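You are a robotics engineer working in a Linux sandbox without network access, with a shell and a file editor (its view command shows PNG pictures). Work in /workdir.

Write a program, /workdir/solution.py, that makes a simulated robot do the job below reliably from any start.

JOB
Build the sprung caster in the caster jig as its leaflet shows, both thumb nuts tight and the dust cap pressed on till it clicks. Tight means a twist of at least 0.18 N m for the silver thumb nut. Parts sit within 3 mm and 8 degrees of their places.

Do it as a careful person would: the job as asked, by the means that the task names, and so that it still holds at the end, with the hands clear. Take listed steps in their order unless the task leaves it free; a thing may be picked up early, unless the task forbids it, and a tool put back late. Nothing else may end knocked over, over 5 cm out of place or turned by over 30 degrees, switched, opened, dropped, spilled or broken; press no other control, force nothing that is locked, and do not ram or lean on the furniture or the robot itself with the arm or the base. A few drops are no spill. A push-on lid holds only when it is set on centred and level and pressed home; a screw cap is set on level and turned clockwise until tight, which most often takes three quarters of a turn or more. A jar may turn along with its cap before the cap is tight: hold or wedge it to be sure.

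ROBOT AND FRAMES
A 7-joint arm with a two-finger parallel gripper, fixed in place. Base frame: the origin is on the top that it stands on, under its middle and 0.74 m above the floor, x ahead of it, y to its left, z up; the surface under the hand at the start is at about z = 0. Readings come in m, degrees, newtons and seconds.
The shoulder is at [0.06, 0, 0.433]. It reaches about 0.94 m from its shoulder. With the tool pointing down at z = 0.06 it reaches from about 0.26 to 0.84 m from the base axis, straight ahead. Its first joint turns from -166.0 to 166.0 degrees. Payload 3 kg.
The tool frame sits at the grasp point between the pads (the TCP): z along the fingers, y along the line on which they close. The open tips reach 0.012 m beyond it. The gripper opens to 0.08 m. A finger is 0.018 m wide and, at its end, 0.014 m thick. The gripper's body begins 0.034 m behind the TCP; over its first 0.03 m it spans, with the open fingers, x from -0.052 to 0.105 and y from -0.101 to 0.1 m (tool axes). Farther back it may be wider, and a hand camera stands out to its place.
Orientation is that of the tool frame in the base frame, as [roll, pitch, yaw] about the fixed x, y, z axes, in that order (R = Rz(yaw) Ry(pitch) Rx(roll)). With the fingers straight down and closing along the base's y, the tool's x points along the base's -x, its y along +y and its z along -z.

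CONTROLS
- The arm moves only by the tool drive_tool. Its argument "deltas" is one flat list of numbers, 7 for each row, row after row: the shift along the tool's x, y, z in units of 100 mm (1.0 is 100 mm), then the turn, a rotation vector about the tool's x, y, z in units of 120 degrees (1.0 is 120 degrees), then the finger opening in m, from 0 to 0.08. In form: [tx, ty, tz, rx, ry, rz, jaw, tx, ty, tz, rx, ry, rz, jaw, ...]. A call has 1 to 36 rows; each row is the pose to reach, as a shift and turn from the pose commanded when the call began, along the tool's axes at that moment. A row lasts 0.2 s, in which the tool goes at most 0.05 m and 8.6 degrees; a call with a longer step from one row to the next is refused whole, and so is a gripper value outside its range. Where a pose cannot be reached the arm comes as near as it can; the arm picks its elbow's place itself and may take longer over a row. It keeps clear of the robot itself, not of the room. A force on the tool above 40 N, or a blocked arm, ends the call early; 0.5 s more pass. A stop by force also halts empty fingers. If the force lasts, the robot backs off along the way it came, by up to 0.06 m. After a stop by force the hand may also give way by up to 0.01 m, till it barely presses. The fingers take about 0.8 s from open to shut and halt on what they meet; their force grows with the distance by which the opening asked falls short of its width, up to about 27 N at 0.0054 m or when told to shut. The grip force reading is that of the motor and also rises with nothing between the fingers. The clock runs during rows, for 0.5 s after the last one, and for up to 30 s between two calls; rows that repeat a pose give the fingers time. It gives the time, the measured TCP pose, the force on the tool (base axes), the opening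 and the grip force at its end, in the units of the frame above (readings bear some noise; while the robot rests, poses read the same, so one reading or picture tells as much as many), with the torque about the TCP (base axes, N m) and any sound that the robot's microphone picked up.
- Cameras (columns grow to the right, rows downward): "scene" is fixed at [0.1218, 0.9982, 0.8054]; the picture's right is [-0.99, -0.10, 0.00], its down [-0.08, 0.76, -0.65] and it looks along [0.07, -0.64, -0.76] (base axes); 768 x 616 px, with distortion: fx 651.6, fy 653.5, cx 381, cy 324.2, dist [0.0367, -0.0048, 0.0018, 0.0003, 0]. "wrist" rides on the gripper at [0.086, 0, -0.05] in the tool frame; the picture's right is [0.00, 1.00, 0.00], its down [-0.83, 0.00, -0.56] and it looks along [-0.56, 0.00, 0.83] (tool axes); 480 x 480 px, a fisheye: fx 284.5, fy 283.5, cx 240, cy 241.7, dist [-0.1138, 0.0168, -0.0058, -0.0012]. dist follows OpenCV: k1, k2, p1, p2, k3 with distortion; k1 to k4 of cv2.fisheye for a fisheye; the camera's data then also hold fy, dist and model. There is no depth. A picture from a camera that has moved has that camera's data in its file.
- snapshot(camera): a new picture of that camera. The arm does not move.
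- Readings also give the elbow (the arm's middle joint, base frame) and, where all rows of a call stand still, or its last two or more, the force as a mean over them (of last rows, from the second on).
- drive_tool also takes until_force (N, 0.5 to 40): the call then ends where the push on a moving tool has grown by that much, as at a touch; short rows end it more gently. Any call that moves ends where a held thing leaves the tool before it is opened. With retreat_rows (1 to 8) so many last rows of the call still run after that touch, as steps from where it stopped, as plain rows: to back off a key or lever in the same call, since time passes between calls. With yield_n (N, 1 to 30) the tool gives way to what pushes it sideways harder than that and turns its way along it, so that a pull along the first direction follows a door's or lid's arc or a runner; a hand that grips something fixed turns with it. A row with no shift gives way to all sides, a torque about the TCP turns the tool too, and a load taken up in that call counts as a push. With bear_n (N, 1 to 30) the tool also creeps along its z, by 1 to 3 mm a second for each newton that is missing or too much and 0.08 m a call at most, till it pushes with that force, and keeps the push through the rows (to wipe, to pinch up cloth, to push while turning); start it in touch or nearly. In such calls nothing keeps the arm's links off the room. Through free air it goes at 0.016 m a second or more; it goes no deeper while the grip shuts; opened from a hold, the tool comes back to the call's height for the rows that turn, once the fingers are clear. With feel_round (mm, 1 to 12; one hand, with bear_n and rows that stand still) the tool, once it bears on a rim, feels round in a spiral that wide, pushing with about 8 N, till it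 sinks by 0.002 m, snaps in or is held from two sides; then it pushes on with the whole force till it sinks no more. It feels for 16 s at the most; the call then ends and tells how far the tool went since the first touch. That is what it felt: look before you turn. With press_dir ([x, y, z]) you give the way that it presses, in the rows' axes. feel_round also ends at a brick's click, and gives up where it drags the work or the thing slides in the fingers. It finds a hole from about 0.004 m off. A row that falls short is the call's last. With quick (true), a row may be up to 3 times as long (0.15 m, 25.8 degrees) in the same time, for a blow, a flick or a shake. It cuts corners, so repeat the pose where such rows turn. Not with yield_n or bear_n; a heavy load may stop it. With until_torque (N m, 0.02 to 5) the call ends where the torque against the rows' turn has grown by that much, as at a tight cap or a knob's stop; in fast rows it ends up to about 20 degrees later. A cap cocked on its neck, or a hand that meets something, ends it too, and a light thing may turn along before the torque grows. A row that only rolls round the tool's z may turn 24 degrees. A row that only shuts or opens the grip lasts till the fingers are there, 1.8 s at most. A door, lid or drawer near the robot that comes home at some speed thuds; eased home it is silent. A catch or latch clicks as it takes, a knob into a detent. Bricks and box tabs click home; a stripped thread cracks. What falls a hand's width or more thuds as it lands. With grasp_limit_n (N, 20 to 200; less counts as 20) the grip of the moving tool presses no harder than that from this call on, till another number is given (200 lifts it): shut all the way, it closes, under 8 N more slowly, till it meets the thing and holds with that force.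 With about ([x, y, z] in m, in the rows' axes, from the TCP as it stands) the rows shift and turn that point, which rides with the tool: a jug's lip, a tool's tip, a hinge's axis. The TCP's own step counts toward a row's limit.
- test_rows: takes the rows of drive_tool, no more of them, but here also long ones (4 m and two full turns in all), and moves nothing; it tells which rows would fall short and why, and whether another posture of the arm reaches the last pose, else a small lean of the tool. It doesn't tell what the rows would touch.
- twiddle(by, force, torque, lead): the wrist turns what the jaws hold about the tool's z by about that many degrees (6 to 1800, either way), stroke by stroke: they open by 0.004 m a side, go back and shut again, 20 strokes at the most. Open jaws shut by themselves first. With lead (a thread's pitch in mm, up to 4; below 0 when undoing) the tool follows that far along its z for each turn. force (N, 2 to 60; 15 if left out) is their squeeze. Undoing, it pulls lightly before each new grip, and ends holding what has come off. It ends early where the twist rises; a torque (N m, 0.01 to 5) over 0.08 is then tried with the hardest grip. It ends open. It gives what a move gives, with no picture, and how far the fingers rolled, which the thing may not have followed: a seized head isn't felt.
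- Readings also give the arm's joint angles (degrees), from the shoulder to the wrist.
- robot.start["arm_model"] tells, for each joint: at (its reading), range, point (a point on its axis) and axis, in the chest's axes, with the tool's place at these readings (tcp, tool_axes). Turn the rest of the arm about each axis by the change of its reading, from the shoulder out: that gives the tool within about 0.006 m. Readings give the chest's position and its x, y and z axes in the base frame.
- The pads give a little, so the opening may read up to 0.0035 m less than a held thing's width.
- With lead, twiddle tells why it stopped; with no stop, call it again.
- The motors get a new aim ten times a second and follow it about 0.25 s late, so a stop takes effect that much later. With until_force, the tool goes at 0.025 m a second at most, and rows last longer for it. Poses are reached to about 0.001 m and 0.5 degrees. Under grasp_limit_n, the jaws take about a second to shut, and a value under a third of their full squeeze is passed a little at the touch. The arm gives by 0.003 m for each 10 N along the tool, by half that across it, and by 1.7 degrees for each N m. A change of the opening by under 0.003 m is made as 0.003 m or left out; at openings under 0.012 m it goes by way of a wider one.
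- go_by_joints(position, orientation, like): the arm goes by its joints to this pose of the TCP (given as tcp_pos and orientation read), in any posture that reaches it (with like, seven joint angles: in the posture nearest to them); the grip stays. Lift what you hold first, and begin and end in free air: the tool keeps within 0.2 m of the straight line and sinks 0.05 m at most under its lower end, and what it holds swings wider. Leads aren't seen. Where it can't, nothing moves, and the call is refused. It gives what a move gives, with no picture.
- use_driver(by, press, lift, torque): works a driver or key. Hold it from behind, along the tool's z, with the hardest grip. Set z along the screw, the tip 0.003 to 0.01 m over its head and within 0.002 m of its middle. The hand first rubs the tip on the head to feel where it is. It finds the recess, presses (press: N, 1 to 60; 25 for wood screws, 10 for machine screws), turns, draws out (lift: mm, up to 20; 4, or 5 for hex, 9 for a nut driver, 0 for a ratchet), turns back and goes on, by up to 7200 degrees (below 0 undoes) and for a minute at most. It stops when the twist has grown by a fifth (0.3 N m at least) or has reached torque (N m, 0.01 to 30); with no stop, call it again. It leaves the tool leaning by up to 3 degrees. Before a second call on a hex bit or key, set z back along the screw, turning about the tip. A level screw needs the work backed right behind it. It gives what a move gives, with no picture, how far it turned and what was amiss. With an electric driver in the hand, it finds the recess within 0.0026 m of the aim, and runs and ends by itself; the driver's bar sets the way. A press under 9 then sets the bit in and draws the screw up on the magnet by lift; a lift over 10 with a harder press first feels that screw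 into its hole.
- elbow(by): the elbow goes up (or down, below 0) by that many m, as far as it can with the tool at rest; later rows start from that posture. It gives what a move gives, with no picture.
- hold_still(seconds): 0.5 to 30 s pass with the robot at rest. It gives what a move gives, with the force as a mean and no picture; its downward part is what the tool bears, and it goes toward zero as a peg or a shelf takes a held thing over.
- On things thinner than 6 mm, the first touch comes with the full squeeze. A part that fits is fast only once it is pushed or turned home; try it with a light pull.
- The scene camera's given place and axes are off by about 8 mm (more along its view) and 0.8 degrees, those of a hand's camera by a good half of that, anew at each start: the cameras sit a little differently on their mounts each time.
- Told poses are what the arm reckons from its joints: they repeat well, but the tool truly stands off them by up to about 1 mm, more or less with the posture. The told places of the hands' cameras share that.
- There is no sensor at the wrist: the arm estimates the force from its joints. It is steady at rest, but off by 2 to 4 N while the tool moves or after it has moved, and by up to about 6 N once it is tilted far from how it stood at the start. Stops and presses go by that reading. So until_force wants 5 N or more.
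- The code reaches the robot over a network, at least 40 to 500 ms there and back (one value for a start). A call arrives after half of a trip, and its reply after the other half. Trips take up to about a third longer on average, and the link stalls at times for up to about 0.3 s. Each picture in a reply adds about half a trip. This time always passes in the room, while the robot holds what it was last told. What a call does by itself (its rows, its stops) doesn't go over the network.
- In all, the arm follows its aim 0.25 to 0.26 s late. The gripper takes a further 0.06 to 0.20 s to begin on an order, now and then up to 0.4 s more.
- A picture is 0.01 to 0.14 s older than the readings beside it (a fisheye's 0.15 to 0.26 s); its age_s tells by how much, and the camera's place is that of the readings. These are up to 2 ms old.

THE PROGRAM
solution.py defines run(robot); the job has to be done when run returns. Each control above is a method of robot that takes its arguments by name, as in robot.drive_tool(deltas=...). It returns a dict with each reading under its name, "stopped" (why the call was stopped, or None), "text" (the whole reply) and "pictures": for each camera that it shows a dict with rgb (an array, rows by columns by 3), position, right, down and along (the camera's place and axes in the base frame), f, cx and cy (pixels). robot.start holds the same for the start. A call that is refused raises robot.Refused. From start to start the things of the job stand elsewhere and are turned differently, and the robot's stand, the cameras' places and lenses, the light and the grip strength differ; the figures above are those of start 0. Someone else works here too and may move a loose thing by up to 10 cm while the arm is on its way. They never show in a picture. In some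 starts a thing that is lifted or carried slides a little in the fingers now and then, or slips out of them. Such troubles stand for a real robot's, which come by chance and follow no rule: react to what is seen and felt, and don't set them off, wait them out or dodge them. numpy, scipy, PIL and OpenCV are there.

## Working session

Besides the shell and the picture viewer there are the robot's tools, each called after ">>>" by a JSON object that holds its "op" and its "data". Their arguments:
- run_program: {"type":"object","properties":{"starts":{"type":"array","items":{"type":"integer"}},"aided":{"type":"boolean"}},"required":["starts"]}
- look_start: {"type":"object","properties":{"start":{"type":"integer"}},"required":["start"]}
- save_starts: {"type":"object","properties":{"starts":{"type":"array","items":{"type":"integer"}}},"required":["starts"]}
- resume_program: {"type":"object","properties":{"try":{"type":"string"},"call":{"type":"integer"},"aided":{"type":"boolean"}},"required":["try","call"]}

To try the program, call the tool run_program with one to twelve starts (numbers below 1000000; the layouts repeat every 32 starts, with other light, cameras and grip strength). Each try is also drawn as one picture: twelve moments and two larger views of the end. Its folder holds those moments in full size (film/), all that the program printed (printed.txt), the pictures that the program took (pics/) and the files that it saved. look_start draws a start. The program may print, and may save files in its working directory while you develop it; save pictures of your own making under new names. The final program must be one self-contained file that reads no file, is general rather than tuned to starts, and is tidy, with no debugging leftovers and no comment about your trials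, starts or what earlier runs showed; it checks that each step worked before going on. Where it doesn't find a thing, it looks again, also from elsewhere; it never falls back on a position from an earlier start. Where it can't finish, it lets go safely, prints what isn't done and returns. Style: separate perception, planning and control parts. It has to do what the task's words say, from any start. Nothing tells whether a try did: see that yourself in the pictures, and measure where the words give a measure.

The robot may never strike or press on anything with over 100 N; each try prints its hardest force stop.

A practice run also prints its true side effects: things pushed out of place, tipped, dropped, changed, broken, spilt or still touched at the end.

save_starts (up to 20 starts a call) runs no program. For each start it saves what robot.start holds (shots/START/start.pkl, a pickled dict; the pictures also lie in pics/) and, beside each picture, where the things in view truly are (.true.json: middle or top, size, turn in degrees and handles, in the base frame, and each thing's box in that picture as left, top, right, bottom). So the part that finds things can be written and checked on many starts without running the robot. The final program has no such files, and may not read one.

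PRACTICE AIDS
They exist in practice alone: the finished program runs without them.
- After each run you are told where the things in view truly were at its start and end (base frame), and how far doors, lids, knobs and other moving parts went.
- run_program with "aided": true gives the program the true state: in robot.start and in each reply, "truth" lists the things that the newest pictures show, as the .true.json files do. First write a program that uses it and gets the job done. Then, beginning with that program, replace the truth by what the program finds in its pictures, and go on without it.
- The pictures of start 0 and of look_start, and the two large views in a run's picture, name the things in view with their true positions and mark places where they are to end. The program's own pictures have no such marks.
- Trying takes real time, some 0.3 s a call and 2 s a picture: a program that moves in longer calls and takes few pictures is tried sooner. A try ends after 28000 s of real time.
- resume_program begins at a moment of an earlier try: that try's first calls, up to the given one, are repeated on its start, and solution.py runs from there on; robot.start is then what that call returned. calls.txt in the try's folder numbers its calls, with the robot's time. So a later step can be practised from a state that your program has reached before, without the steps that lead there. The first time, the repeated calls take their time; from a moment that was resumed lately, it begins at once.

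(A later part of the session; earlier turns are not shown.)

```bash
cd /workdir; cat src/90_job.py; sed -n '/def shove/,/^    def [a-z_]*(self.*$/p' src/85_handler.py
```

```text
# =============================================================================
# The job
# =============================================================================

class Job:
    """Builds the caster, seat after seat."""

    def __init__(self, robot):
        self.rig = Rig(robot)
        self.kinematics = self.rig.arm.kinematics
        self.scout, self.handler = Scout(self.rig), Handler(self.rig)

    @property
    def bench(self):
        return self.rig.bench

    def _planner(self, thing):
        seat = next(seat for seat in self.bench.open_seats() if seat.kind == thing.kind)
        return GripPlanner(self.kinematics, self.bench, thing, seat)

    def _pick_up(self, thing, views, plans):
        """Lift the part by the first of the plans that the arm can follow. Returns that plan, or None."""
        for plan in islice(plans, 6):
            thing.pose = plan.where
            if self.handler.grasp(thing, plan.grip, views):
                self.handler.lift()
                return plan
        return None

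    def _park(self, thing, views, plans):
        plan = self._pick_up(thing, views, plans)
        if plan is not None:
            self.handler.park(plan.goals)
        return plan is not None

    def _put_aside(self, thing):
        """Move a part that isn't needed yet to a free place. Tells whether that was done."""
        views = self.scout.inspect(thing)
        planner = self._planner(thing)
        return bool(views) and (self._park(thing, views, planner.by_parking()) or self._park(thing, views, planner.by_rough_grip()))

    def _clear_round(self, point, wanted):
        """Move away one of the parts near the point, to make room for handling the wanted one. Tells whether that was done."""
        return any(self._put_aside(other) for other in self.bench.parts_near(point, 0.25) if other is not wanted)

    def _shove(self, thing):
        shoves = ShovePlanner(self.kinematics, self.bench, thing).shoves() if thing.holder is None else []
        return any(self.handler.shove(thing, *shove) for shove in shoves[:6])

    def _haul(self, board, hauls):
        if not any(self.handler.haul(board, haul) for haul in hauls[:40:5]):
            return False
        self.scout.inspect_board(board)
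        return True

    def _make_way(self, thing, views):
        """Do one thing toward getting at a part that no proper grip can reach. Tells whether anything could be done."""
        board = self.bench.board_under(thing)
        if board is not None and self._haul(board, HaulPlanner(self.kinematics, self.bench, board).uncovering(thing)):
            return True
        if thing.kind not in ROUND:
            return self._shove(thing) or self._clear_round(thing.middle, thing)
        rough_plans = self._planner(thing).by_rough_grip()
        return self._park(thing, views, rough_plans) or self._clear_round(thing.middle, thing) or self._shove(thing)

    def _insert(self, thing, seat, plan):
        """Put the held part into its seat. One that slips out in line with the seat may have got there all the same."""
        try:
            self.handler.insert(seat, plan.goals)
        except Slip:
            home, way = self.bench.home(seat)
            if np.linalg.norm(np.cross(thing.middle - apply(home, thing.shape.middle), way)) > 0.01:
                raise
            self.bench.things.append(thing)

    def _fasten(self, thing, seat):
        """Do what the part needs once it is in its seat, and let go. Tells whether that worked."""
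        handler = self.handler
        fasten = {"nut": handler.screw, "cap": handler.press}.get(seat.kind)
        fast = fasten is None or (self.rig.held is not None and fasten(seat))
        if self.rig.held is not None:
            handler.release()
        if seat.top:
            return abs(handler.tamp(GripPlanner(self.kinematics, self.bench, thing, seat).tamping_tools())) < Scout.HOME
        return fast

    def _fit(self, thing, seat, plan):
        """Put the held part into its seat and see that it is home; grip it and try again if it is not."""
        self.rig.arm.clicked = False
        self._insert(thing, seat, plan)
        for _ in range(4):
            fast = self._fasten(thing, seat)
            home, views = self.scout.check(thing, seat)
            if fast and home:
                thing.seat = seat
                return
            thing.pose = thing.pose @ self.handler.target
            if self.handler.short or not self.handler.grasp(thing, plan.grip, views):
                break
            self.handler.push(seat)
        lifts_off = seat.way[2] and seat.kind != "nut"
        raise (Setback if lifts_off else Impasse)(f"the {seat.name} doesn't go home")

    def fill(self, seat):
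        upset = False
        for _ in range(12):
            try:
                self.handler.put_down(seat)
                if upset or seat.host == "crown":
                    self.scout.inspect_host(seat)
                thing, views = self.scout.locate(seat.kind)
                planner, upset = self._planner(thing), False
                plan = self._pick_up(thing, views, planner.direct())
                if plan is not None:
                    return self._fit(thing, seat, plan)
                if planner.seat_is_blocked:
                    eased = self._clear_round(self.bench.home(seat)[0][:3, 3], thing)
                else:
                    eased = self._park(thing, views, planner.by_parking()) or self._make_way(thing, views)
                if not eased:
                    self.bench.doubt(thing)
                    raise Setback(f"the hand has no room to handle the {thing.kind}")
            except Setback as setback:
                print(f"{seat.name}: {setback}")
                upset = True
        raise Impasse(f"the {seat.name} could not be fitted")

    def clear_jig(self):
        """Move away the parts beside the jig that the growing caster would shut in."""
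        for thing in self.bench.parts_near(self.bench.jig[:3, 3], 0.2):
            last_seat = [seat for seat in SEATS if seat.kind == thing.kind][-1]
            later = GripPlanner(self.kinematics, self.bench.foreseen(last_seat), thing, last_seat)
            try:
                if later.difficulty > self._planner(thing).difficulty + 2.5:
                    self._put_aside(thing)
            except Setback as setback:
                print(f"{thing.kind}: {setback}")
                self.handler.put_down(last_seat)

    def put_boards_back(self):
        """Return the boards that were pulled far out of their places. Tells whether none is left so."""
        for _ in range(4):
            planners = [HaulPlanner(self.kinematics, self.bench, b) for b in self.bench.boards() if b.kind in self.bench.hauled_from]
            astray = [planner for planner in planners if planner.is_astray]
            if not astray:
                return True
            try:
                self._haul(astray[0].board, astray[0].returning())
            except Setback as setback:
                print(f"{astray[0].board.kind}: {setback}")
                self.scout.survey()
        return False

    def build(self):
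        self.scout.find_jig()
        self.scout.survey()
        self.clear_jig()
        for seat in SEATS:
            self.fill(seat)
            boards_back = self.put_boards_back()
        if not boards_back:
            raise Setback("a kitting board is still out of its place")

    def stand_down(self):
        """Leave the hand empty and well above the bench."""
        arm = self.rig.arm
        try:
            if self.rig.held is not None:
                self.handler.put_down(self._planner(self.rig.held).seat)
        except Setback:
            if self.rig.held is not None:
                self.handler.let_go_here()
        arm.move(moved(arm.aim, UP * max(0.22 - arm.aim[2, 3], 0)), rest=2)


def run(robot):
    job = Job(robot)
    try:
        job.build()
        print("The caster is built.")
    except (Setback, Impasse, robot.Refused) as reason:
        left = SEATS if job.bench is None else job.bench.open_seats()
        print(f"Not finished: {reason}. Not fitted: {', '.join(seat.name for seat in left) or 'nothing'}.")
    finally:
        job.stand_down()
    def shove(self, thing, start, end, motion):
        """Push a part along the floor with the shut fingers. Tells whether the hand could get to it at all."""
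        arm = self.arm
        arm.jaw = 0.0
        if not self.rig.travel(moved(start, HOVER * UP), onward=[start, end]):
            return False
        thing.steady = False
        thing.failed_grips.append(start)
        try:
            self._descend(start, gently=True)
            if not arm.move(end, 0.015, rest=2, until_force=12):
                thing.pose, thing.failed_grips = motion @ thing.pose, []
            arm.move(moved(arm.aim, 0.004 * unit((start - end)[:3, 3])), 0.02)
        finally:
            self._rise()
        return True

    def _seat_tool(self, seat, gap):
```

```bash
cd /workdir; awk '/^\[356 /{f=1} f' runs/055_start450/log.txt | cut -c1-190 | head -120
```

```text
[356 t542] DROPPED at jig [30.9 88.   3.2] from 46.1
[356 t542] _found_on_peg plain leg False 
[357 t544] go_by_joints True [537.5 366.9 109.9] [   9.   45.   27.  111.  -36.   33. -100.] -> [  35.   40.    2.  112.   -1.   28. -122.] 
[366 t552] sightings plain leg v360,363,366 [(0.8, [540.0, 364.0, 3.0])] 
[372 t561] inspect plain leg v369,372 d[-0.3 -0.2 -0. ] r[-0.   0.  -0.1] at [539.5 364.    2.9] tilt 0 steady True s0.88 TRUE[0.5 0.  0.1] tilt 0 (21s)
[372 t561] search plain leg (44s)
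[375 t569] track plain leg v375 True d[-0.1  0.1 -0.1] r[ 0.1 -0.   0. ] s0.88 TRUE[ 0.5 -0.1  0.2] tilt 0 
[375 t569] inspect plain leg v375 d[-0.1  0.1 -0.1] r[ 0.1 -0.   0. ] at [539.5 364.1   2.8] tilt 0 steady True s0.88 TRUE[ 0.5 -0.1  0.2] tilt 0 (11s)
[379 t584] _descend lag [ 0.3 -0.2 -0.3] aim [0. 0. 0.] F[-1.4 -1.3  2.1] 
[384 t598] shove plain leg True len144 z14.0 plan d[48.6 -2.   0. ] r[  0.   -0.  -46.1] (35s)
[384 t598] _make_way True (39s)
[390 t604] inspect plain leg v387,390 d[-5.4 -4.5  0.1] r[-0.   0.1 25.2] at [582.7 357.5   2.9] tilt 0 steady True s0.75 TRUE[ 0.3 -1.5  0.1] tilt 0 (17s)
[396 t619] inspect nut v393,396 d[ 3.2 -0.3 -0. ] r[ 0.   0.  -3.2] at [630.4 357.8   7.8] tilt 0 steady True s0.57 TRUE[-0.4 -0.8  0.2] tilt 0 (22s)
[399 t624] track nut v393,396,399 True d[-0.1  0.5 -0.6] r[-0.   0.1 -0.6] s0.60 TRUE[-0.2 -1.3  0.8] tilt 0 
[401 t628] _descend lag [ 0.1 -0.4  0.4] aim [0. 0. 0.] F[-0.6 -0.5  2.2] 
[402 t628] track nut v393,396,399,402 True d[0. 0. 0.] r[ 0. -0. -0.] s0.00 TRUE[-0.2 -1.3  0.8] tilt 0 
[404 t630] track_in_hand v404 d[ 0. -0.  0.] r[-0.  0.  0.] s0.00 TRUE[-0.4 -1.2  0.8] tilt 0 
[404 t630] grasp nut True style ('across', 0, 9) w24.8 twist 42 lean 0 (18s)
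[409 t636] _look_at_load v409 d[-0.   0.5  0.1] r[ 0.   0.2 -0. ] s0.52 
[414 t644] park done (21s)
[414 t644] _put_aside nut True (68s)
[414 t644] _make_way True (72s)
[417 t648] track plain leg v417 True d[-0.3 -0.7 -0.2] r[ 0.2  0.1 -0.8] s0.88 TRUE[ 0.6 -0.8  0.3] tilt 0 
[417 t648] inspect plain leg v417 d[-0.3 -0.7 -0.2] r[ 0.2  0.1 -0.8] at [582.4 356.8   2.7] tilt 0 steady True s0.87 TRUE[ 0.6 -0.8  0.3] tilt 0 
[421 t659] _descend lag [0.1 0.4 0.6] aim [0. 0. 0.] F[-2.  -0.4  1.3] 
[425 t665] shove plain leg True len24 z14.0 plan d[-9.6  9.6  0. ] r[-0.   0.   6.2] (23s)
[425 t665] _make_way True (32s)
[431 t670] inspect plain leg v428,431 d[ 2.5 -4.8  0.2] r[-0.2 -0.1 -7.2] at [575.3 361.6   2.9] tilt 0 steady True s0.83 TRUE[ 0.7 -0.6  0.1] tilt 0 (16s)
[431 t670] _make_way False 
[434 t681] track_assembly v434 d[-0.   0.2  0. ] r[-0.   0.  -0.1] T 
[434 t681] _found_on_peg plain leg False 
[435 t684] go_by_joints True [531.8 295.7 171.8] [ 60.  30. -27. 124.  25.  31.  -5.] -> [ 32.  27.  -0. 125.  -1.  28.  13.] 
[444 t691] sightings plain leg v438,441,444 [(0.78, [576.0, 362.0, 3.0])] 
[453 t709] sightings plain leg^ v447,450,453 [(0.81, [576.0, 362.0, 3.0])] (67s)
[466 t757] go_by_joints True [197.2 374.3 196.7] [ 37.   7.  32. 152. -28.  28. -41.] -> [ 77.   6.  -6. 153. -19.  26. -47.] 
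[481 t776] sightings plain leg v456,459,462,465,469,472 [(0.87, [576.0, 362.0, 3.0])] 
[485 t789] go_by_joints True [487.2 220.  266.6] [ 61.  10. -33. 133.   7.  49.  -5.] -> [ 26.   8.   1. 133.  -0.  49.   1.] 
[506 t821] sightings plain leg v484,488,491,494,497,500 [(0.83, [576.0, 362.0, 3.0])] 
[506 t821] search plain leg (272s)
[512 t836] inspect plain leg v509,512 d[-0.1 -0.4 -0. ] r[ 0.   0.  -0.1] at [575.5 361.5   2.9] tilt 0 steady True s0.87 TRUE[ 0.5 -0.5  0.1] tilt 0 (23s)
[512 t836] _make_way False 
[515 t847] track_assembly v515 d[ 0.2 -0.2  0. ] r[-0.   0.   0.1] T 
[518 t850] track plain leg v518 True d[-0.1 -0.1 -0.3] r[ 0.1 -0.1  0.2] s0.89 TRUE[ 0.6 -0.4  0.4] tilt 0 
[518 t850] inspect plain leg v518 d[-0.1 -0.1 -0.3] r[ 0.1 -0.1  0.2] at [575.4 361.4   2.6] tilt 0 steady True s0.87 TRUE[ 0.6 -0.4  0.4] tilt 0 
[518 t850] _make_way False 
[521 t857] track_assembly v521 d[-0.   0.2  0. ] r[-0.  0. -0.] T 
[524 t860] track plain leg v524 True d[ 0.3  0.1 -0.2] r[ 0.1 -0.1 -0.1] s0.89 TRUE[ 0.2 -0.4  0.5] tilt 0 
[524 t860] inspect plain leg v524 d[ 0.3  0.1 -0.2] r[ 0.1 -0.1 -0.1] at [575.8 361.4   2.5] tilt 0 steady True s0.88 TRUE[ 0.2 -0.4  0.5] tilt 0 
[524 t860] _make_way False 
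[527 t866] track_assembly v527 d[-0.  0.  0.] r[-0.  0.  0.] T 
[530 t869] track plain leg v530 True d[ 0.2  0.2 -0.1] r[ 0.1 -0.   0. ] s0.91 TRUE[ 0.1 -0.6  0.7] tilt 0 
[530 t869] inspect plain leg v530 d[ 0.2  0.2 -0.1] r[ 0.1 -0.   0. ] at [575.9 361.6   2.3] tilt 0 steady True s0.91 TRUE[ 0.1 -0.6  0.7] tilt 0 
[530 t869] _make_way False 
[533 t877] track_assembly v533 d[ 0.1 -0.1  0. ] r[-0.  0. -0.] T 
[536 t880] track plain leg v536 True d[ 0.1 -0.1 -0.1] r[ 0.1 -0.1  0. ] s0.91 TRUE[ 0.  -0.5  0.7] tilt 0 
[536 t880] inspect plain leg v536 d[ 0.1 -0.1 -0.1] r[ 0.1 -0.1  0. ] at [576.  361.5   2.3] tilt 0 steady True s0.91 TRUE[ 0.  -0.5  0.7] tilt 0 
[536 t880] _make_way False 
[539 t887] track_assembly v539 d[-0.4 -0.1  0. ] r[-0.  0.  0.] T 
[542 t891] track plain leg v542 True d[ 0.1 -0.1  0. ] r[ 0.1 -0.1  0. ] s0.89 TRUE[-0.1 -0.4  0.7] tilt 0 
[542 t891] inspect plain leg v542 d[ 0.1 -0.1  0. ] r[ 0.1 -0.1  0. ] at [576.1 361.4   2.3] tilt 0 steady True s0.89 TRUE[-0.1 -0.4  0.7] tilt 0 
[542 t891] _make_way False 
[545 t897] track_assembly v545 d[0.2 0.1 0. ] r[-0.  0. -0.] T 
[548 t900] track plain leg v548 True d[-0.2  0.  -0.1] r[ 0. -0. -0.] s0.89 TRUE[ 0.1 -0.4  0.8] tilt 0 
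[548 t900] inspect plain leg v548 d[-0.2  0.  -0.1] r[ 0. -0. -0.] at [575.9 361.4   2.2] tilt 1 steady True s0.89 TRUE[ 0.1 -0.4  0.8] tilt 0 
[548 t900] _make_way False 
[551 t907] track_assembly v551 d[ 0. -0.  0.] r[-0.  0.  0.] T 
[554 t910] track plain leg v554 True d[-0.1  0.1 -0. ] r[ 0.  -0.   0.1] s0.90 TRUE[ 0.2 -0.6  0.9] tilt 0 
[554 t910] inspect plain leg v554 d[-0.1  0.1 -0. ] r[ 0.  -0.   0.1] at [575.8 361.6   2.1] tilt 1 steady True s0.9 TRUE[ 0.2 -0.6  0.9] tilt 0 
[554 t910] _make_way False 
[555 t916] END
```

```bash
cd /workdir; awk '/^\[414 /{f=1} f' runs/055_start458/log.txt | cut -c1-190 | head -150
```

```text
[414 t711] DROPPED at jig [-39.2 119.7   3.1] from 24.0
[414 t711] _found_on_peg plain leg False 
[429 t730] sightings plain leg v417,420,423,426,429 [(0.95, [586.0, 96.0, 3.0])] 
[435 t741] inspect plain leg v432,435 d[-0.4 -0.3  0. ] r[0.  0.  0.1] at [585.3  95.2   2.9] tilt 0 steady True s0.8 TRUE[0.7 0.8 0.1] tilt 0 (23s)
[435 t741] search plain leg (57s)
[438 t748] track plain leg v438 True d[ 0.2  0.4 -0. ] r[-0.2 -0.   0. ] s0.94 TRUE[0.5 0.4 0.1] tilt 0 
[438 t748] inspect plain leg v438 d[ 0.2  0.4 -0. ] r[-0.2 -0.   0. ] at [585.5  95.6   2.9] tilt 0 steady True s0.94 TRUE[0.5 0.4 0.1] tilt 0 (8s)
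[441 t753] track plain leg v438,441 True d[-0.1 -0.1  0. ] r[-0.2  0.1 -0.1] s0.92 TRUE[0.6 0.5 0.1] tilt 0 
[444 t759] _descend lag [-0.5  0.4  0.3] aim [-0.4  1.1 -0.4] F[-0.4 -1.6 -1.2] 
[445 t759] track plain leg v438,441,445 True d[-0.  -0.1  0.2] r[ 0.1 -0.  -0.1] s0.84 TRUE[ 0.6  0.6 -0. ] tilt 0 
[447 t762] track_in_hand v447 d[ 0.2 -0.2 -0. ] r[-0.  -0.  -0.4] s0.83 TRUE[ 1.1  0.4 -0.1] tilt 0 
[447 t762] grasp plain leg True style (((-3, -0.28800000000000003, 3), 275.5), 0, 10.6) w35.0 twist 29 lean 0 (22s)
[451 t766] drive stopped in row 4: the held thing left the tool; the commanded pose is  F[ 0.  -1.3  0. ] w0.0 {}  [] 
[451 t766] travel !! the arm stopped on its way: stopped in row 4: the held thing left the tool; the commanded pose is now the measured one
[451 t766] park !! the arm stopped on its way: stopped in row 4: the held thing left the tool; the commanded pose is now the measured one
[454 t771] _check_hold !! the plain leg has slipped out of the fingers
[457 t772] track_assembly v457 d[-0.3  0.3 -0. ] r[-0.   0.  -0.1] T 
[457 t772] _found_on_peg plain leg False 
[469 t786] sightings plain leg v460,463,466,469 [(0.97, [591.0, 204.0, 3.0])] 
[475 t798] inspect plain leg v472,475 d[-0.3  0.3 -0. ] r[-0. -0.  0.] at [590.5 204.1   2.9] tilt 180 steady True s0.92 TRUE[ 0.5 -0.1  0.1] tilt 180 (22s)
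[475 t798] search plain leg (49s)
[478 t806] track plain leg v478 True d[ 0.  -0.4  0.1] r[ 0.1 -0.1 -0. ] s0.95 TRUE[0.4 0.3 0. ] tilt 180 
[478 t806] inspect plain leg v478 d[ 0.  -0.4  0.1] r[ 0.1 -0.1 -0. ] at [590.6 203.7   3. ] tilt 180 steady True s0.95 TRUE[0.4 0.3 0. ] tilt 180 (9s)
[482 t820] _descend lag [0.8 0.1 0.4] aim [0. 0. 0.] F[-0.8 -0.7 -0.4] 
[486 t830] shove plain leg True len84 z14.0 plan d[ 55.8 -52.9   0. ] r[ 0.  -0.  -4.9] (31s)
[486 t830] _make_way True (34s)
[491 t843] go_by_joints True [646.6  94.5 120.7] [ 37.  42. -26. 114.  34.  32.  76.] -> [ 10.  38.  -1. 115.   1.  27.  98.] 
[494 t847] inspect plain leg v490,494 d[ 0.1  5.8 -0.1] r[-0.1  0.1 -6. ] at [646.5 156.7   2.9] tilt 180 steady True s0.93 TRUE[0.5 0.3 0.1] tilt 180 (27s)
[498 t860] track plain leg v490,494,498 True d[0.  0.  0.1] r[ 0.1 -0.  -0. ] s0.93 TRUE[ 0.5  0.3 -0. ] tilt 180 
[500 t865] _descend lag [-0.3  0.1  0.7] aim [0. 0. 0.] F[ 0.9 -0.3  0. ] 
[501 t865] track plain leg v490,494,498,501 True d[-0.1  0.  -0.3] r[-0.  0. -0.] s0.93 TRUE[0.6 0.2 0.3] tilt 180 
[503 t868] track_in_hand v503 d[-0.1  0.7 -0. ] r[0.  0.1 0.6] s0.92 TRUE[1.3 0.5 0.2] tilt 180 
[503 t868] grasp plain leg True style (((42, 4.032, 3), 95.5), 180, 10.6) w50.5 twist 107 lean 0 (26s)
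[509 t877] _look_at_load v509 d[ 0.2 -0.5  0.2] r[-0.   0.  -0.2] s0.87 
[514 t885] park done (22s)
[515 t888] go_by_joints True [334.7 291.7  63.7] [ 17.  36.  17. 142. -69.  10.  22.] -> [ 46.  32.   0. 149.  -1.  -1. -30.] 
[521 t894] inspect plain leg v518,521 d[-0.1 -0.5 -1.3] r[-0.1 -0.1 -0.1] at [333.3 301.2   2.9] tilt 180 steady True s0.95 TRUE[0.7 0.8 0.1] tilt 180 (17s)
[524 t902] track plain leg v518,521,524 True d[ 0.2 -0.  -0. ] r[-0.1 -0.1  0.1] s0.94 TRUE[0.5 0.9 0.1] tilt 180 
[526 t908] _descend lag [ 0.1 -0.4  0. ] aim [0. 0. 0.] F[-2.   0.3 -1.2] 
[527 t908] track plain leg v518,521,524,527 True d[-0.   0.  -0.1] r[ 0.   0.1 -0. ] s0.93 TRUE[0.5 0.8 0.2] tilt 180 
[529 t910] track_in_hand v529 d[-0.5  0.3 -0. ] r[-0.1  0.  -0. ] s0.92 TRUE[0.5 0.3 0.2] tilt 180 
[529 t910] grasp plain leg True style (((33, 3.168, 3), 95.5), 180, 10.6) w47.7 twist 30 lean 0 (22s)
[534 t915] _look_at_load v534 d[0.1 0.2 0.3] r[-0.1 -0.  -0. ] s0.86 
[539 t923] park done (15s)
[545 t930] inspect plain leg v542,545 d[ 0.1 -0.2 -0.8] r[ 0.1 -0.3 -0. ] at [335.2 302.3   2.9] tilt 180 steady True s0.95 TRUE[0.8 0.7 0.1] tilt 180 (16s)
[548 t937] track plain leg v542,545,548 True d[-0.   0.1 -0.3] r[-0.  0.  0.] s0.94 TRUE[0.8 0.6 0.4] tilt 180 
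[550 t943] _descend lag [-0.  -0.2  1. ] aim [0. 0. 0.] F[-0.3 -0.6 -0.9] 
[551 t943] track plain leg v542,545,548,551 True d[ 0.1 -0.2  0.6] r[-0.1 -0.   0. ] s0.92 TRUE[ 0.8  0.8 -0.2] tilt 180 
[553 t945] track_in_hand v553 d[-0.3  0.3 -0. ] r[-0.  -0.   0.1] s0.92 TRUE[ 1.   0.5 -0.2] tilt 180 
[553 t945] grasp plain leg True style (((33, 3.168, 3), 95.5), 180, 10.6) w47.7 twist 30 lean 0 (23s)
[558 t950] _look_at_load v558 d[0.1 0.1 0.3] r[-0.1 -0.1 -0. ] s0.85 
[563 t958] park done (17s)
[569 t964] inspect plain leg v566,569 d[ 0.1  0.1 -1.3] r[ 0.  -0.1 -0.1] at [334.8 302.7   2.9] tilt 180 steady True s0.94 TRUE[1.2 0.3 0.1] tilt 180 (14s)
[572 t972] track plain leg v566,569,572 True d[ 0.   0.  -0.1] r[-0.1  0.   0. ] s0.94 TRUE[1.1 0.3 0.2] tilt 180 
[574 t978] _descend lag [ 0.1 -0.1  0.6] aim [0. 0. 0.] F[ 0.3 -1.6 -0.1] 
[575 t978] track plain leg v566,569,572,575 True d[-0.  -0.1  0.4] r[-0.  0. -0.] s0.92 TRUE[ 1.1  0.5 -0.2] tilt 180 
[577 t980] track_in_hand v577 d[-0.1  0.1 -0. ] r[ 0.1  0.  -0. ] s0.93 TRUE[ 0.4  0.3 -0.2] tilt 180 
[577 t980] grasp plain leg True style (((33, 3.168, 3), 95.5), 180, 10.6) w47.7 twist 29 lean 0 (21s)
[582 t985] _look_at_load v582 d[0.  0.5 0.2] r[-0.  -0.1  0. ] s0.85 
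[587 t993] park done (15s)
[593 t1000] inspect plain leg v590,593 d[ 0.1  0.1 -0.9] r[ 0.1  0.1 -0.1] at [335.1 302.5   2.9] tilt 180 steady True s0.96 TRUE[0.9 0.5 0.1] tilt 180 (14s)
[596 t1008] track plain leg v590,593,596 True d[-0.   0.  -0.1] r[-0.   0.1  0. ] s0.94 TRUE[0.9 0.5 0.2] tilt 180 
[598 t1014] _descend lag [-0.3 -0.1  1. ] aim [0. 0. 0.] F[ 0.2 -1.   0. ] 
[599 t1014] track plain leg v590,593,596,599 True d[-0.   0.  -0.1] r[-0.  0.  0.] s0.93 TRUE[0.9 0.5 0.2] tilt 180 
[601 t1016] track_in_hand v601 d[-0.2  0.4 -0. ] r[0.1 0.  0.1] s0.91 TRUE[0.5 0.2 0.2] tilt 180 
[601 t1016] grasp plain leg True style (((33, 3.168, 3), 95.5), 180, 10.6) w47.7 twist 29 lean 0 (22s)
[606 t1021] _look_at_load v606 d[ 0.  -0.  -0.1] r[-0.  -0.1 -0. ] s0.84 
[611 t1029] park done (13s)
[617 t1036] inspect plain leg v614,617 d[-0.1 -0.2 -0.8] r[ 0.  -0.1  0.5] at [334.7 302.3   2.9] tilt 180 steady True s0.95 TRUE[0.3 0.7 0.1] tilt 180 (15s)
[620 t1043] track plain leg v614,617,620 True d[ 0.  0. -0.] r[-0.1 -0.   0. ] s0.94 TRUE[0.3 0.7 0.1] tilt 180 
[622 t1049] _descend lag [-0.1 -0.3  1. ] aim [0. 0. 0.] F[ 0.5 -1.5 -0.7] 
[623 t1049] track plain leg v614,617,620,623 True d[-0.1 -0.   0.1] r[0.  0.1 0. ] s0.93 TRUE[0.4 0.7 0. ] tilt 180 
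[625 t1051] track_in_hand v625 d[-0.1  0.5 -0. ] r[-0.   0.   0.1] s0.92 TRUE[0.8 0.4 0. ] tilt 180 
[625 t1051] grasp plain leg True style (((33, 3.168, 3), 95.5), 180, 10.6) w48.0 twist 30 lean 0 (24s)
[630 t1056] _look_at_load v630 d[0.1 0.1 0.2] r[-0.  -0.1 -0. ] s0.85 
[635 t1064] park done (19s)
[641 t1070] inspect plain leg v638,641 d[-0.  -0.  -1.4] r[-0.  -0.1 -0. ] at [334.4 302.4   2.9] tilt 180 steady True s0.95 TRUE[0.6 0.6 0.1] tilt 180 (14s)
[644 t1079] track plain leg v638,641,644 True d[-0.   0.1  0.1] r[-0. -0.  0.] s0.94 TRUE[ 0.6  0.4 -0. ] tilt 180 
[647 t1086] drive stopped in row 3: the force on the tool changed by as much as was aske F[-1.1 -2.1 -0.4] w60.8 {'until_force': 6}  [] 
[647 t1086] _descend lag [-0.   0.1  0.1] aim [-0.   0.1  0.1] F[-1.1 -2.1 -0.4] (8s)
[648 t1086] track plain leg v638,641,644,648 True d[ 0.1  0.  -0.2] r[-0.1 -0.   0. ] s0.92 TRUE[0.5 0.4 0.2] tilt 180 
[650 t1088] track_in_hand v650 d[ 0.   0.2 -0. ] r[-0.1  0.1  0.1] s0.92 TRUE[0.9 0.4 0.1] tilt 180 
[650 t1088] grasp plain leg True style (((33, 3.168, 3), 95.5), 180, 10.6) w47.7 twist 29 lean 0 (24s)
[655 t1093] _look_at_load v655 d[ 0.1  0.2 -0. ] r[-0.1 -0.1 -0. ] s0.86 
[660 t1101] park done (16s)
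[666 t1107] inspect plain leg v663,666 d[ 0.1  0.2 -0.1] r[ 0.  -0.2 -0.1] at [335.  302.5   2.9] tilt 180 steady True s0.94 TRUE[0.  0.5 0.1] tilt 180 (15s)
[669 t1115] track plain leg v663,666,669 True d[-0.2 -0.1 -0.2] r[-0.1 -0.1  0. ] s0.94 TRUE[0.2 0.6 0.3] tilt 180 
[671 t1121] _descend lag [ 0.6 -0.5  0.4] aim [0. 0. 0.] F[ 0.5 -1.7  0.9] 
[672 t1121] track plain leg v663,666,669,672 True d[-0.1 -0.   0.1] r[ 0.   0.1 -0. ] s0.92 TRUE[0.3 0.6 0.1] tilt 180 
[674 t1124] track_in_hand v674 d[-0.2  0.6 -0. ] r[-0.   0.1 -0.1] s0.92 TRUE[1.2 0.5 0.1] tilt 180 
[674 t1124] grasp plain leg True style (((33, 3.168, 3), 95.5), 180, 10.6) w48.0 twist 30 lean 0 (23s)
[679 t1128] _look_at_load v679 d[ 0.1 -0.  -0.2] r[-0.1 -0.2  0. ] s0.86 
[684 t1136] park done (16s)
[690 t1143] inspect plain leg v687,690 d[ 0.2 -0.2 -0.1] r[ 0.  -0.1 -0.1] at [334.9 302.1   2.9] tilt 180 steady True s0.94 TRUE[1.1 0.9 0.1] tilt 180 (15s)
[693 t1151] track plain leg v687,690,693 True d[ 0.1 -0.   0.4] r[-0.1 -0.2  0. ] s0.94 TRUE[ 1.   0.9 -0.3] tilt 180 
[695 t1157] _descend lag [ 0.1 -0.3  0.5] aim [0. 0. 0.] F[ 0.2 -1.2 -0.6] 
[696 t1157] track plain leg v687,690,693,696 True d[-0.1  0.   0.1] r[ 0.1  0.2 -0.1] s0.93 TRUE[ 1.1  0.9 -0.3] tilt 180 
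[698 t1159] track_in_hand v698 d[-0.1  0.5  0. ] r[-0.1  0.1 -0. ] s0.94 TRUE[ 1.3  0.8 -0.3] tilt 180 
[698 t1159] grasp plain leg True style (((33, 3.168, 3), 95.5), 180, 10.6) w48.0 twist 29 lean 0 (22s)
[703 t1164] _look_at_load v703 d[0.1 0.1 0.4] r[-0.1 -0.1 -0. ] s0.85 
[708 t1172] park done (17s)
[709 t1175] END
```

```bash
cd /workdir; cat src/65_grips.py
```

```text
# =============================================================================
# Planning: how to take hold of a part and where to let go of it
# =============================================================================

# For round parts: the width, the height on the axis where the pads meet it, and how far that spot
# may lie beyond the TCP, the best first (mm).
ROUND_GRIPS = {
    "spacer": (14.2, 0, (8, 10)), "bearing": (21.2, 0, (8, 10, 11.5)), "tube": (12.5, 0, (7, 9, 10.5)),
    "wheel": (57.4, 0, (5, 7)), "bumper": (21.2, 8, (2, 6, 9)), "nut": (25.2, 3, (5, 7, 9)),
    "barrel": (31.4, 0, (3, 6)), "cap": (31.2, 3.5, (3, 6)),
}
# For the studded leg and the crown: the width, the spot between the pads, the headings of the lines they may close on, the depths, a cost.
OTHER_GRIPS = {
    "studded leg": [(72.2, (31.0, 9.0, 42), [16.2], (0, 8), 0), (34.5, (64.9, 5.0, 38), [102.5], (0, 5), 1)]
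                   + [(7.7, (*stud, 45), range(0, 180, 15), (0,), 4) for stud in (AXLE, PIVOT)],
    "crown": [(30.0, (22, 0, 28), [90], (5, 0), 0)],
}
CROWN_LENGTHWISE = (57.8, (14, 0, 39), [0], (3, 8), 3)
# On a thin plate the fingers go this much lower than planned, and may touch what it lies on.
SINK = {"plain leg": 1.3 * MM}
HOVER = 0.05


class Grip:
    """A way to hold a part: the tool's pose in the part's frame. Grips of one style differ only by a turn about a round part's axis."""

    def __init__(self, tool, width, cost, style, wide=None):
        self.tool, self.width, self.cost, self.style = tool, width * MM, cost, style
        self.wide = wide or min(self.width + 0.012, 0.08)
        self.loose = wide or min(self.width + 0.006, 0.08)


def pinches(width, spot, closing, depths, cost, name):
    """The grips that close on a spot along that heading, with the hand pitched in any way."""
    return [Grip(hand_pose(np.array(spot) * MM, closing - 90, pitch) @ shift(z=-depth * MM), width, cost + 0.3 * order,
                 (name, pitch, depth)) for pitch in range(-170, 181, 10) for order, depth in enumerate(depths)]


def listed_grips(entries):
    return [grip for width, spot, closings, depths, cost in entries for closing in closings for flip in (0, 180)
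            for grip in pinches(width, spot, closing + flip, depths, cost, (spot, closing + flip))]


def by_corners(grips_, aside):
    """The same grips with the hand that many mm to either side, so that the pads' corners reach down to the floor."""
    return [Grip(grip.tool @ shift(x=side * MM), grip.width / MM, grip.cost, (side, *grip.style))
            for side in (-aside, aside) for grip in grips_]


def plate_grips(spots, depths, cost=0, aside=0):
    """Grips across a leg's plate, so many mm from the axle. It tapers, and squirts out if it is met by the pads' very tips."""
    def bites(tool):
        leading_corner = apply(tool, (0.009 * np.sign(tool[0, 0]), 0, FINGER_TIP))
        return tool[0, 2] < 0.01 or (tool[0, 2] < 0.7 and (leading_corner[2] - 0.003) * np.sign(tool[2, 2]) > -0.0012)

    found = listed_grips([(37.15 + 0.344 * x - aside / 4, (x, 0.096 * x, 3), [95.5], depths, cost + abs(x - 33) / 6) for x in spots])
    return [grip for grip in (by_corners(found, aside) if aside else found) if bites(grip.tool)]


def across_grips(kind, height, depths, cost, name):
    """Grips across a round part at that height on its axis, from all round."""
    return [grip for closing in range(0, 360, 15) for grip in pinches(ROUND_GRIPS[kind][0], (0, 0, height), closing, depths, cost, name)]


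@lru_cache(None)
def proper_grips(kind):
    """The grips in which a part can be put into its seat."""
    if kind == "plain leg":
        return plate_grips((33, 24, 42), (6, 8, 10.6))
    if kind not in ROUND:
        return listed_grips(OTHER_GRIPS[kind])
    _, height, depths = ROUND_GRIPS[kind]
    length = np.ptp(SHAPES[kind].points[:, 2]) / MM
    endways = [Grip(turn("x", side) @ grip.tool, length, grip.cost, ("endways", side, grip.style[2]))
               for side in (-90, 90) for grip in pinches(length, (0, 0, 0), 90, depths, 1, None)]
    return across_grips(kind, height, depths, 0, "across") + endways


@lru_cache(None)
def grips(kind):
    """Every grip on this kind of part, with those that serve only to fetch it or to turn it over."""
    makeshift = []
    if kind == "studded leg":
        makeshift = plate_grips((33,), (6, 8, 10.6), 3)
    if kind == "plain leg":
        makeshift = plate_grips((15, 51, 3, -3), (4, 6, 8, 10.6)) + plate_grips((33, 24, 42), (11.5,), 5, aside=8)
    if kind == "crown":
        makeshift = listed_grips([CROWN_LENGTHWISE])
    if kind == "nut":
        makeshift = by_corners(across_grips(kind, ROUND_GRIPS[kind][1], (11,), 1, "across"), 6)
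    if kind == "cap":
        makeshift = across_grips(kind, -4, (3, 6, 9), 1, "by the rim") + across_grips(kind, 3.5, (9,), 1, "shallow")
    return proper_grips(kind) + makeshift


def way_in(tools):
    """The upward direction along which the open fingers pass on both sides of a part."""
    return unit(UP - tools[..., :3, 1] * tools[..., 2:3, 1])


def awkwardness(kinematics, tools, most_lean=65):
    """A cost for leaning and twisting the hand; infinite where it would lean too far."""
    lean, roll = angle_between(tools[:, :3, 2], -UP), np.abs(90 - angle_between(tools[:, :3, 1], UP))
    twist = kinematics.twist(tools)
    cost = lean / 15 + roll / 10 + np.abs(twist - 25) / 200 + np.maximum(np.abs(twist - 45) - 115, 0) / 15
    return np.where((lean < most_lean) & (roll < 32), cost, np.inf)


def rate_approach(kinematics, obstacles, tools, openings, costs, ways=None, length=HOVER, most_lean=65):
    """Add to the costs of these poses, which the hand comes to from that far along their ways; infinite where it can't."""
    costs = costs + awkwardness(kinematics, tools, most_lean)
    openings = np.broadcast_to(openings, len(tools))
    ways = length * (way_in(tools) if ways is None else np.broadcast_to(ways, (len(tools), 3)))
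    checks = [(TIGHT, share, np.inf) for share in (0, 0.2, 0.45, 0.7, 1)] + [(FAIR, 0, 2.0), (ROOMY, 0, 0.6)]
    for margin, share, penalty in checks:
        left = np.isfinite(costs)
        room = obstacles.headroom(moved(tools[left], ways[left] * share), openings[left], margin)
        costs[left] += np.where(room < -1e-4, penalty, 0)
    for share in (0, 1):
        left = np.isfinite(costs)
        costs[left] += obstacles.strain(kinematics, moved(tools[left], ways[left] * share)) / 2
    return costs


def grip_rater(kinematics, others, thing, cargo):
    """A function that rates motions of the cargo by the cost of the best grip on this part of it afterwards."""
    options = [(where @ grip.tool, grip) for where in alike_poses(thing.kind, thing.pose) for grip in grips(thing.kind)]
    tools, wide = np.array([tool for tool, _ in options]), np.array([grip.wide for _, grip in options])
    free = np.flatnonzero(angle_between(tools[:, :3, 2], -UP) < 42)
    free = free[Obstacles(others.bench, only=cargo).headroom(tools[free], wide[free], TIGHT) > -1e-4]
    free = free[np.argsort([options[k][1].cost for k in free], kind="stable")]
    free = free[np.unique(np.round(tools[free, :3, :3].reshape(-1, 9) * 2.5), axis=0, return_index=True)[1]]

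    def rate(motions):
        poses = (motions[:, None] @ tools[free]).reshape(-1, 4, 4)
        costs = rate_approach(kinematics, others, poses, np.tile(wide[free], len(motions)), 0.0)
        return costs.reshape(len(motions), len(free)).min(1, initial=np.inf)

    return rate


class RoughGrips:
    """Grips by the very edges of the pads, with the hand askew, which still do to fetch a round part out of a corner."""

    def __init__(self, kinematics, obstacles, thing, most_bias):
        self.kinematics, self.obstacles, self.thing, self.most_bias = kinematics, obstacles, thing, most_bias
        self.width = ROUND_GRIPS[thing.kind][0]
        corners = thing.shape.corners()
        widest = corners[np.hypot(corners[:, 0], corners[:, 1]) > (self.width / 2 - 1) * MM, 2]
        self.band = np.arange(widest.min(), widest.max(), 0.5 * MM)

    def _tools(self, samples):
        """A sample is the hand's facing, pitch and roll, the x and z of the part's middle in the tool's frame, and a bias."""
        tools = np.tile(pose(self.thing.middle), (len(samples), 1, 1))
        tools[:, :3, :3] = Rotation.from_euler("ZYX", samples[:, :3], degrees=True).as_matrix() @ hand_pose((0, 0, 0), 0)[:3, :3]
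        return moved(tools, -tools[:, :3, 0] * samples[:, 3:4] - tools[:, :3, 2] * samples[:, 4:5])

    def _purchase(self, tools, bias=0.0):
        """How long a line each pad has on the part's side, the shorter of the two, and how far askew they meet it.

        The lines may lie off the part's widest place by the bias, as a share of its radius: friction still holds it there.
        """
        axis, closing = self.thing.pose[:3, 2], tools[:, :3, 1]
        side = unit(closing - np.outer(closing @ axis, axis)) * self.width * MM / 2
        aside = np.cross(axis, side) * np.reshape(bias, (-1, 1))
        lines = apply(self.thing.pose, np.outer(self.band, UP)) + np.stack([aside + side, aside - side], 1)[:, :, None]
        x, _, z = np.einsum("nsbj,njk->knsb", lines - tools[:, None, None, :3, 3], tools[:, :3, :3])
        on_pad = (np.abs(x) < 0.007) & (-0.005 < z) & (z < 0.0115)
        return on_pad.sum(2).min(1) * 0.5 * MM, np.abs(90 - angle_between(closing, axis))

    def _opening(self, skew):
        return np.minimum(self.width * MM + 0.008 + 0.003 * np.round(skew / 15), 0.08)

    def _rate(self, samples):
        """The samples' costs, and by how much the hand would have to be higher."""
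        tools = self._tools(samples)
        bias = samples[:, 5] * self.most_bias
        purchase, skew = self._purchase(tools, bias)
        costs = awkwardness(self.kinematics, tools) / 2 + skew / 10 + 0.015 / np.clip(purchase, 1e-9, 0.008) + 10 * np.abs(bias)
        costs[(purchase < 0.003) | (skew > 30) | (np.abs(samples[:, 5]) > 1)] = np.inf
        lack = np.zeros(len(tools))
        for margin, height in ((CLOSE, 0), (CLOSE, 0.02), (CLOSE, HOVER), (TIGHT, 0), (FAIR, 0)):
            left = np.isfinite(costs) & (lack < 0.02)
            poses = moved(tools[left], way_in(tools[left]) * height)
            shortfall = np.maximum(-self.obstacles.headroom(poses, self._opening(skew[left]), margin), 0)
            if margin == CLOSE:
                lack[left] = np.maximum(lack[left], shortfall)
            else:
                costs[left] += shortfall > 0
        for height in (0, HOVER):
            left = np.isfinite(costs) & (lack < 0.02)
            costs[left] += self.obstacles.strain(self.kinematics, moved(tools[left], way_in(tools[left]) * height)) / 2
        return np.where(lack < 0.02, costs + 2 * lack / MM, np.inf), lack

    def search(self):
        """The best grips that a few rounds of random sampling turn up."""
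        random = np.random.default_rng(len(self.thing.failed_grips))
        low, high = np.array([[0, -60, -30, -0.016, 0, -1], [360, 60, 30, 0.016, 0.01 + self.thing.shape.radius, 1]])
        samples = random.uniform(low, high, (50000, 6))
        for spread in (0.04, 0.03, 0.02, 0.01, 0.01):
            best = samples[cheapest(self._rate(samples)[0])[:60]]
            if len(best) == 0:
                return []
            samples = np.vstack([best, np.repeat(best, 30, 0) + random.normal(0, spread, (30 * len(best), 6)) * (high - low)])
        costs, lack = self._rate(samples)
        tools = self._tools(samples[cheapest(np.where(lack > 0, np.inf, costs))[::20]])
        return [Grip(inverse(self.thing.pose) @ tool, self.width, 0, "rough", opening)
                for tool, opening in zip(tools, self._opening(self._purchase(tools)[1]))]


class Plan:
    """A grip, the part's pose as that grip reckons it, and goals for the part, the best first.

    A goal is a pose and how far before it the hand must stop. The pose is in the frame of the
    part's seat or, if the plan only parks the part on the bench, in the base frame.
    """

    def __init__(self, where, grip, goals, parks=False):
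        self.where, self.grip, self.goals, self.parks = where, grip, goals, parks


class GripPlanner:
    """Plans the moving of one part to its seat, by way of a free place on the bench if need be."""

    def __init__(self, kinematics, bench, thing, seat):
        self.kinematics, self.bench, self.thing, self.seat = kinematics, bench, thing, seat
        self.others = Obstacles(bench, (thing,))

    @cached_property
    def picks(self):
        """The cost, the part's pose and the grip for every way to take the part, the best first."""
        options = [(where, grip) for where in alike_poses(self.thing.kind, self.thing.pose) for grip in grips(self.thing.kind)]
        tools = np.array([where @ grip.tool for where, grip in options])
        costs = np.array([grip.cost for _, grip in options])
        for failed in self.thing.failed_grips:
            costs += 3 * (np.abs(tools - failed)[:, :3, 1:3].max((1, 2)) < 0.4)
        costs = rate_approach(self.kinematics, Obstacles(self.bench), tools, [grip.wide for _, grip in options], costs)
        return [(costs[k], *options[k]) for k in cheapest(costs)]

    @property
    def difficulty(self):
        overhung = self.others.overhang(apply(self.thing.pose, self.thing.shape.points))
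        return self.picks[0][0] + 3 * overhung if self.picks else np.inf

    def _seatings(self, styles):
        """For each of these styles of grip, the cost, the grip and the shortfall of every way to seat the part, the best first."""
        home, way = self.bench.home(self.seat)
        options = [grip for grip in proper_grips(self.thing.kind) if grip.style in styles and (home @ grip.tool)[2, 2] < -0.6
                   and (self.thing.kind != "nut" or grip.style[:2] == ("across", 0))]
        if not options:
            return {}
        tools, loose = home @ np.array([grip.tool for grip in options]), [grip.loose for grip in options]
        rooms = [self.others.headroom(tools, opening, TIGHT) for opening in (loose, [grip.width + 0.002 for grip in options])]
        short = -np.min(rooms, 0, initial=0)
        costs = np.where(short <= self.seat.drop + 1e-4, short / 0.02, np.inf)
        short[short < 0.001] = 0
        tools = moved(tools, np.outer(short, UP))
        costs = rate_approach(self.kinematics, self.others, tools, loose, costs, way, self.seat.lead + 0.012)
        seatings = {}
        for k in cheapest(costs):
            seatings.setdefault(options[k].style, []).append((costs[k], options[k], short[k]))
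        return seatings

    @property
    def seat_is_blocked(self):
        return not self._seatings({grip.style for grip in proper_grips(self.thing.kind)})

    def direct(self):
        """Plans that bring the part straight to its seat, the best first."""
        seatings = self._seatings({grip.style for _, _, grip in self.picks})
        picks = [pick for pick in self.picks if pick[2].style in seatings]
        for _, where, grip in sorted(picks, key=lambda pick: pick[0] + seatings[pick[2].style][0][0]):
            yield Plan(where, grip, [(alike.tool @ inverse(grip.tool), short) for _, alike, short in seatings[grip.style]])

    @cached_property
    def _free_places(self):
        """Places on the bare bench, well within reach, the roomiest first."""
        spacing = 0.005
        grid = np.stack(np.meshgrid(np.arange(-0.44, 0.56, spacing), np.arange(BENCH_FRONT, 0.3, spacing), [0]), -1)[:, :, 0]
        places = apply(self.bench.jig, grid) * [1, 1, 0]
        heights = np.pad(self.others.relief(BARE).under(places)[1:-1, 1:-1], 1, constant_values=0.01)
        heights[distance(places, self.bench.jig[:3, 3]) < 0.07] = 0.1
        for origin in self.bench.hauled_from.values():
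            heights[distance(places, origin[:3, 3]) < 0.15] = 0.02
        gap, gap_to_tall = (ndimage.distance_transform_edt(heights <= limit) * spacing for limit in (0, 0.035))
        merit = np.minimum(gap, 0.07) + np.minimum(gap_to_tall, 0.13) - 0.1 * distance(places, self.bench.jig[:3, 3])
        radius = distance(places[..., :2], self.kinematics.shoulder[:2])
        merit[(radius < 0.33) | (radius > 0.64) | (gap < self.thing.shape.radius + 0.015)] = -np.inf
        chosen = []
        while len(chosen) < 10 and np.isfinite(merit.max()):
            chosen.append(places.reshape(-1, 3)[merit.argmax()])
            merit[distance(places, chosen[-1]) < 0.04] = -np.inf
        return chosen

    def _parkings(self, grip, held):
        """Goals that stand the part on the bench tilted as it is in the pose "held", the best first."""
        held = turn("z", -heading(-(held @ grip.tool)[:3, 0])) @ held
        outline = apply(held, self.thing.shape.points)
        held = moved(held, [*-outline.mean(0)[:2], -outline[:, 2].min()])
        short = max(TIGHT[1] - apply(held @ grip.tool, hand_points(round(grip.wide, 3)))[:, 2].min(), 0)
        if short > 0.003 or not self._free_places:
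            return []
        facings = np.arange(-90, 181, 30)
        targets = np.array([pose(place) @ turn("z", self.kinematics.bearing(place) + facing) @ held
                            for place in self._free_places for facing in facings])
        costs = np.repeat(np.arange(len(self._free_places)) * 0.3, len(facings))
        tools = moved(targets @ grip.tool, short * UP)
        costs = rate_approach(self.kinematics, self.others, tools, grip.wide, costs, UP, most_lean=85)
        return [(targets[k], short) for k in cheapest(costs)]

    def _tilts(self, grip):
        """Poses of the held part for setting it down, each with a cost for how it would topple and come to lie."""
        wanted, options = self.bench.home(self.seat)[0][2, :3], []
        for pitch in range(-60, 81, 10):
            held = hand_pose((0, 0, 0), 0, pitch) @ inverse(grip.tool)
            rest = settled(self.thing.kind, held[2, :3])
            amiss, fall = (tilt_between(self.thing.kind, rest, other) for other in (wanted, held[2, :3]))
            options.append((amiss / 10 + fall / 8 + abs(pitch) / 60 + 3 * (abs(pitch - 5) > 60), held))
        return sorted(options, key=lambda option: option[0])

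    def by_parking(self):
        """Plans that set the part down again, within easy reach and as near to the right way up as can be."""
        best_of_style = {grip.style: (cost, where, grip) for cost, where, grip in reversed(self.picks)}
        options = [(cost + more, where, grip, held) for cost, where, grip in best_of_style.values()
                   for more, held in self._tilts(grip)]
        for _, where, grip, held in sorted(options, key=lambda option: option[0]):
            goals = self._parkings(grip, held)
            if goals:
                yield Plan(where, grip, goals, parks=True)

    def by_rough_grip(self):
        """Plans that take the part as best they can and set it down in the open, tilted as it now is."""
        where = self.thing.pose
        for most_bias in (0, 0.5) if self.thing.kind in ROUND else ():
            for grip in RoughGrips(self.kinematics, self.others, self.thing, most_bias).search():
                goals = self._parkings(grip, where)
                if goals:
                    yield Plan(where, grip, goals, parks=True)

    def tamping_tools(self):
        """Upright poses of the tool with the fingertips on the seated ring, the best first."""
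        top = apply(self.bench.home(self.seat)[0], UP * self.seat.top)
        tools = np.array([hand_pose(top + UP * FINGER_TIP, facing) for facing in range(0, 360, 15)])
        return tools[cheapest(rate_approach(self.kinematics, self.others, moved(tools, 0.003 * UP), 0.02, 0.0))]

    def resting_places(self, grip):
        """Goals for setting down the part that is held so."""
        return next(filter(None, (self._parkings(grip, held) for _, held in self._tilts(grip))), [])
```

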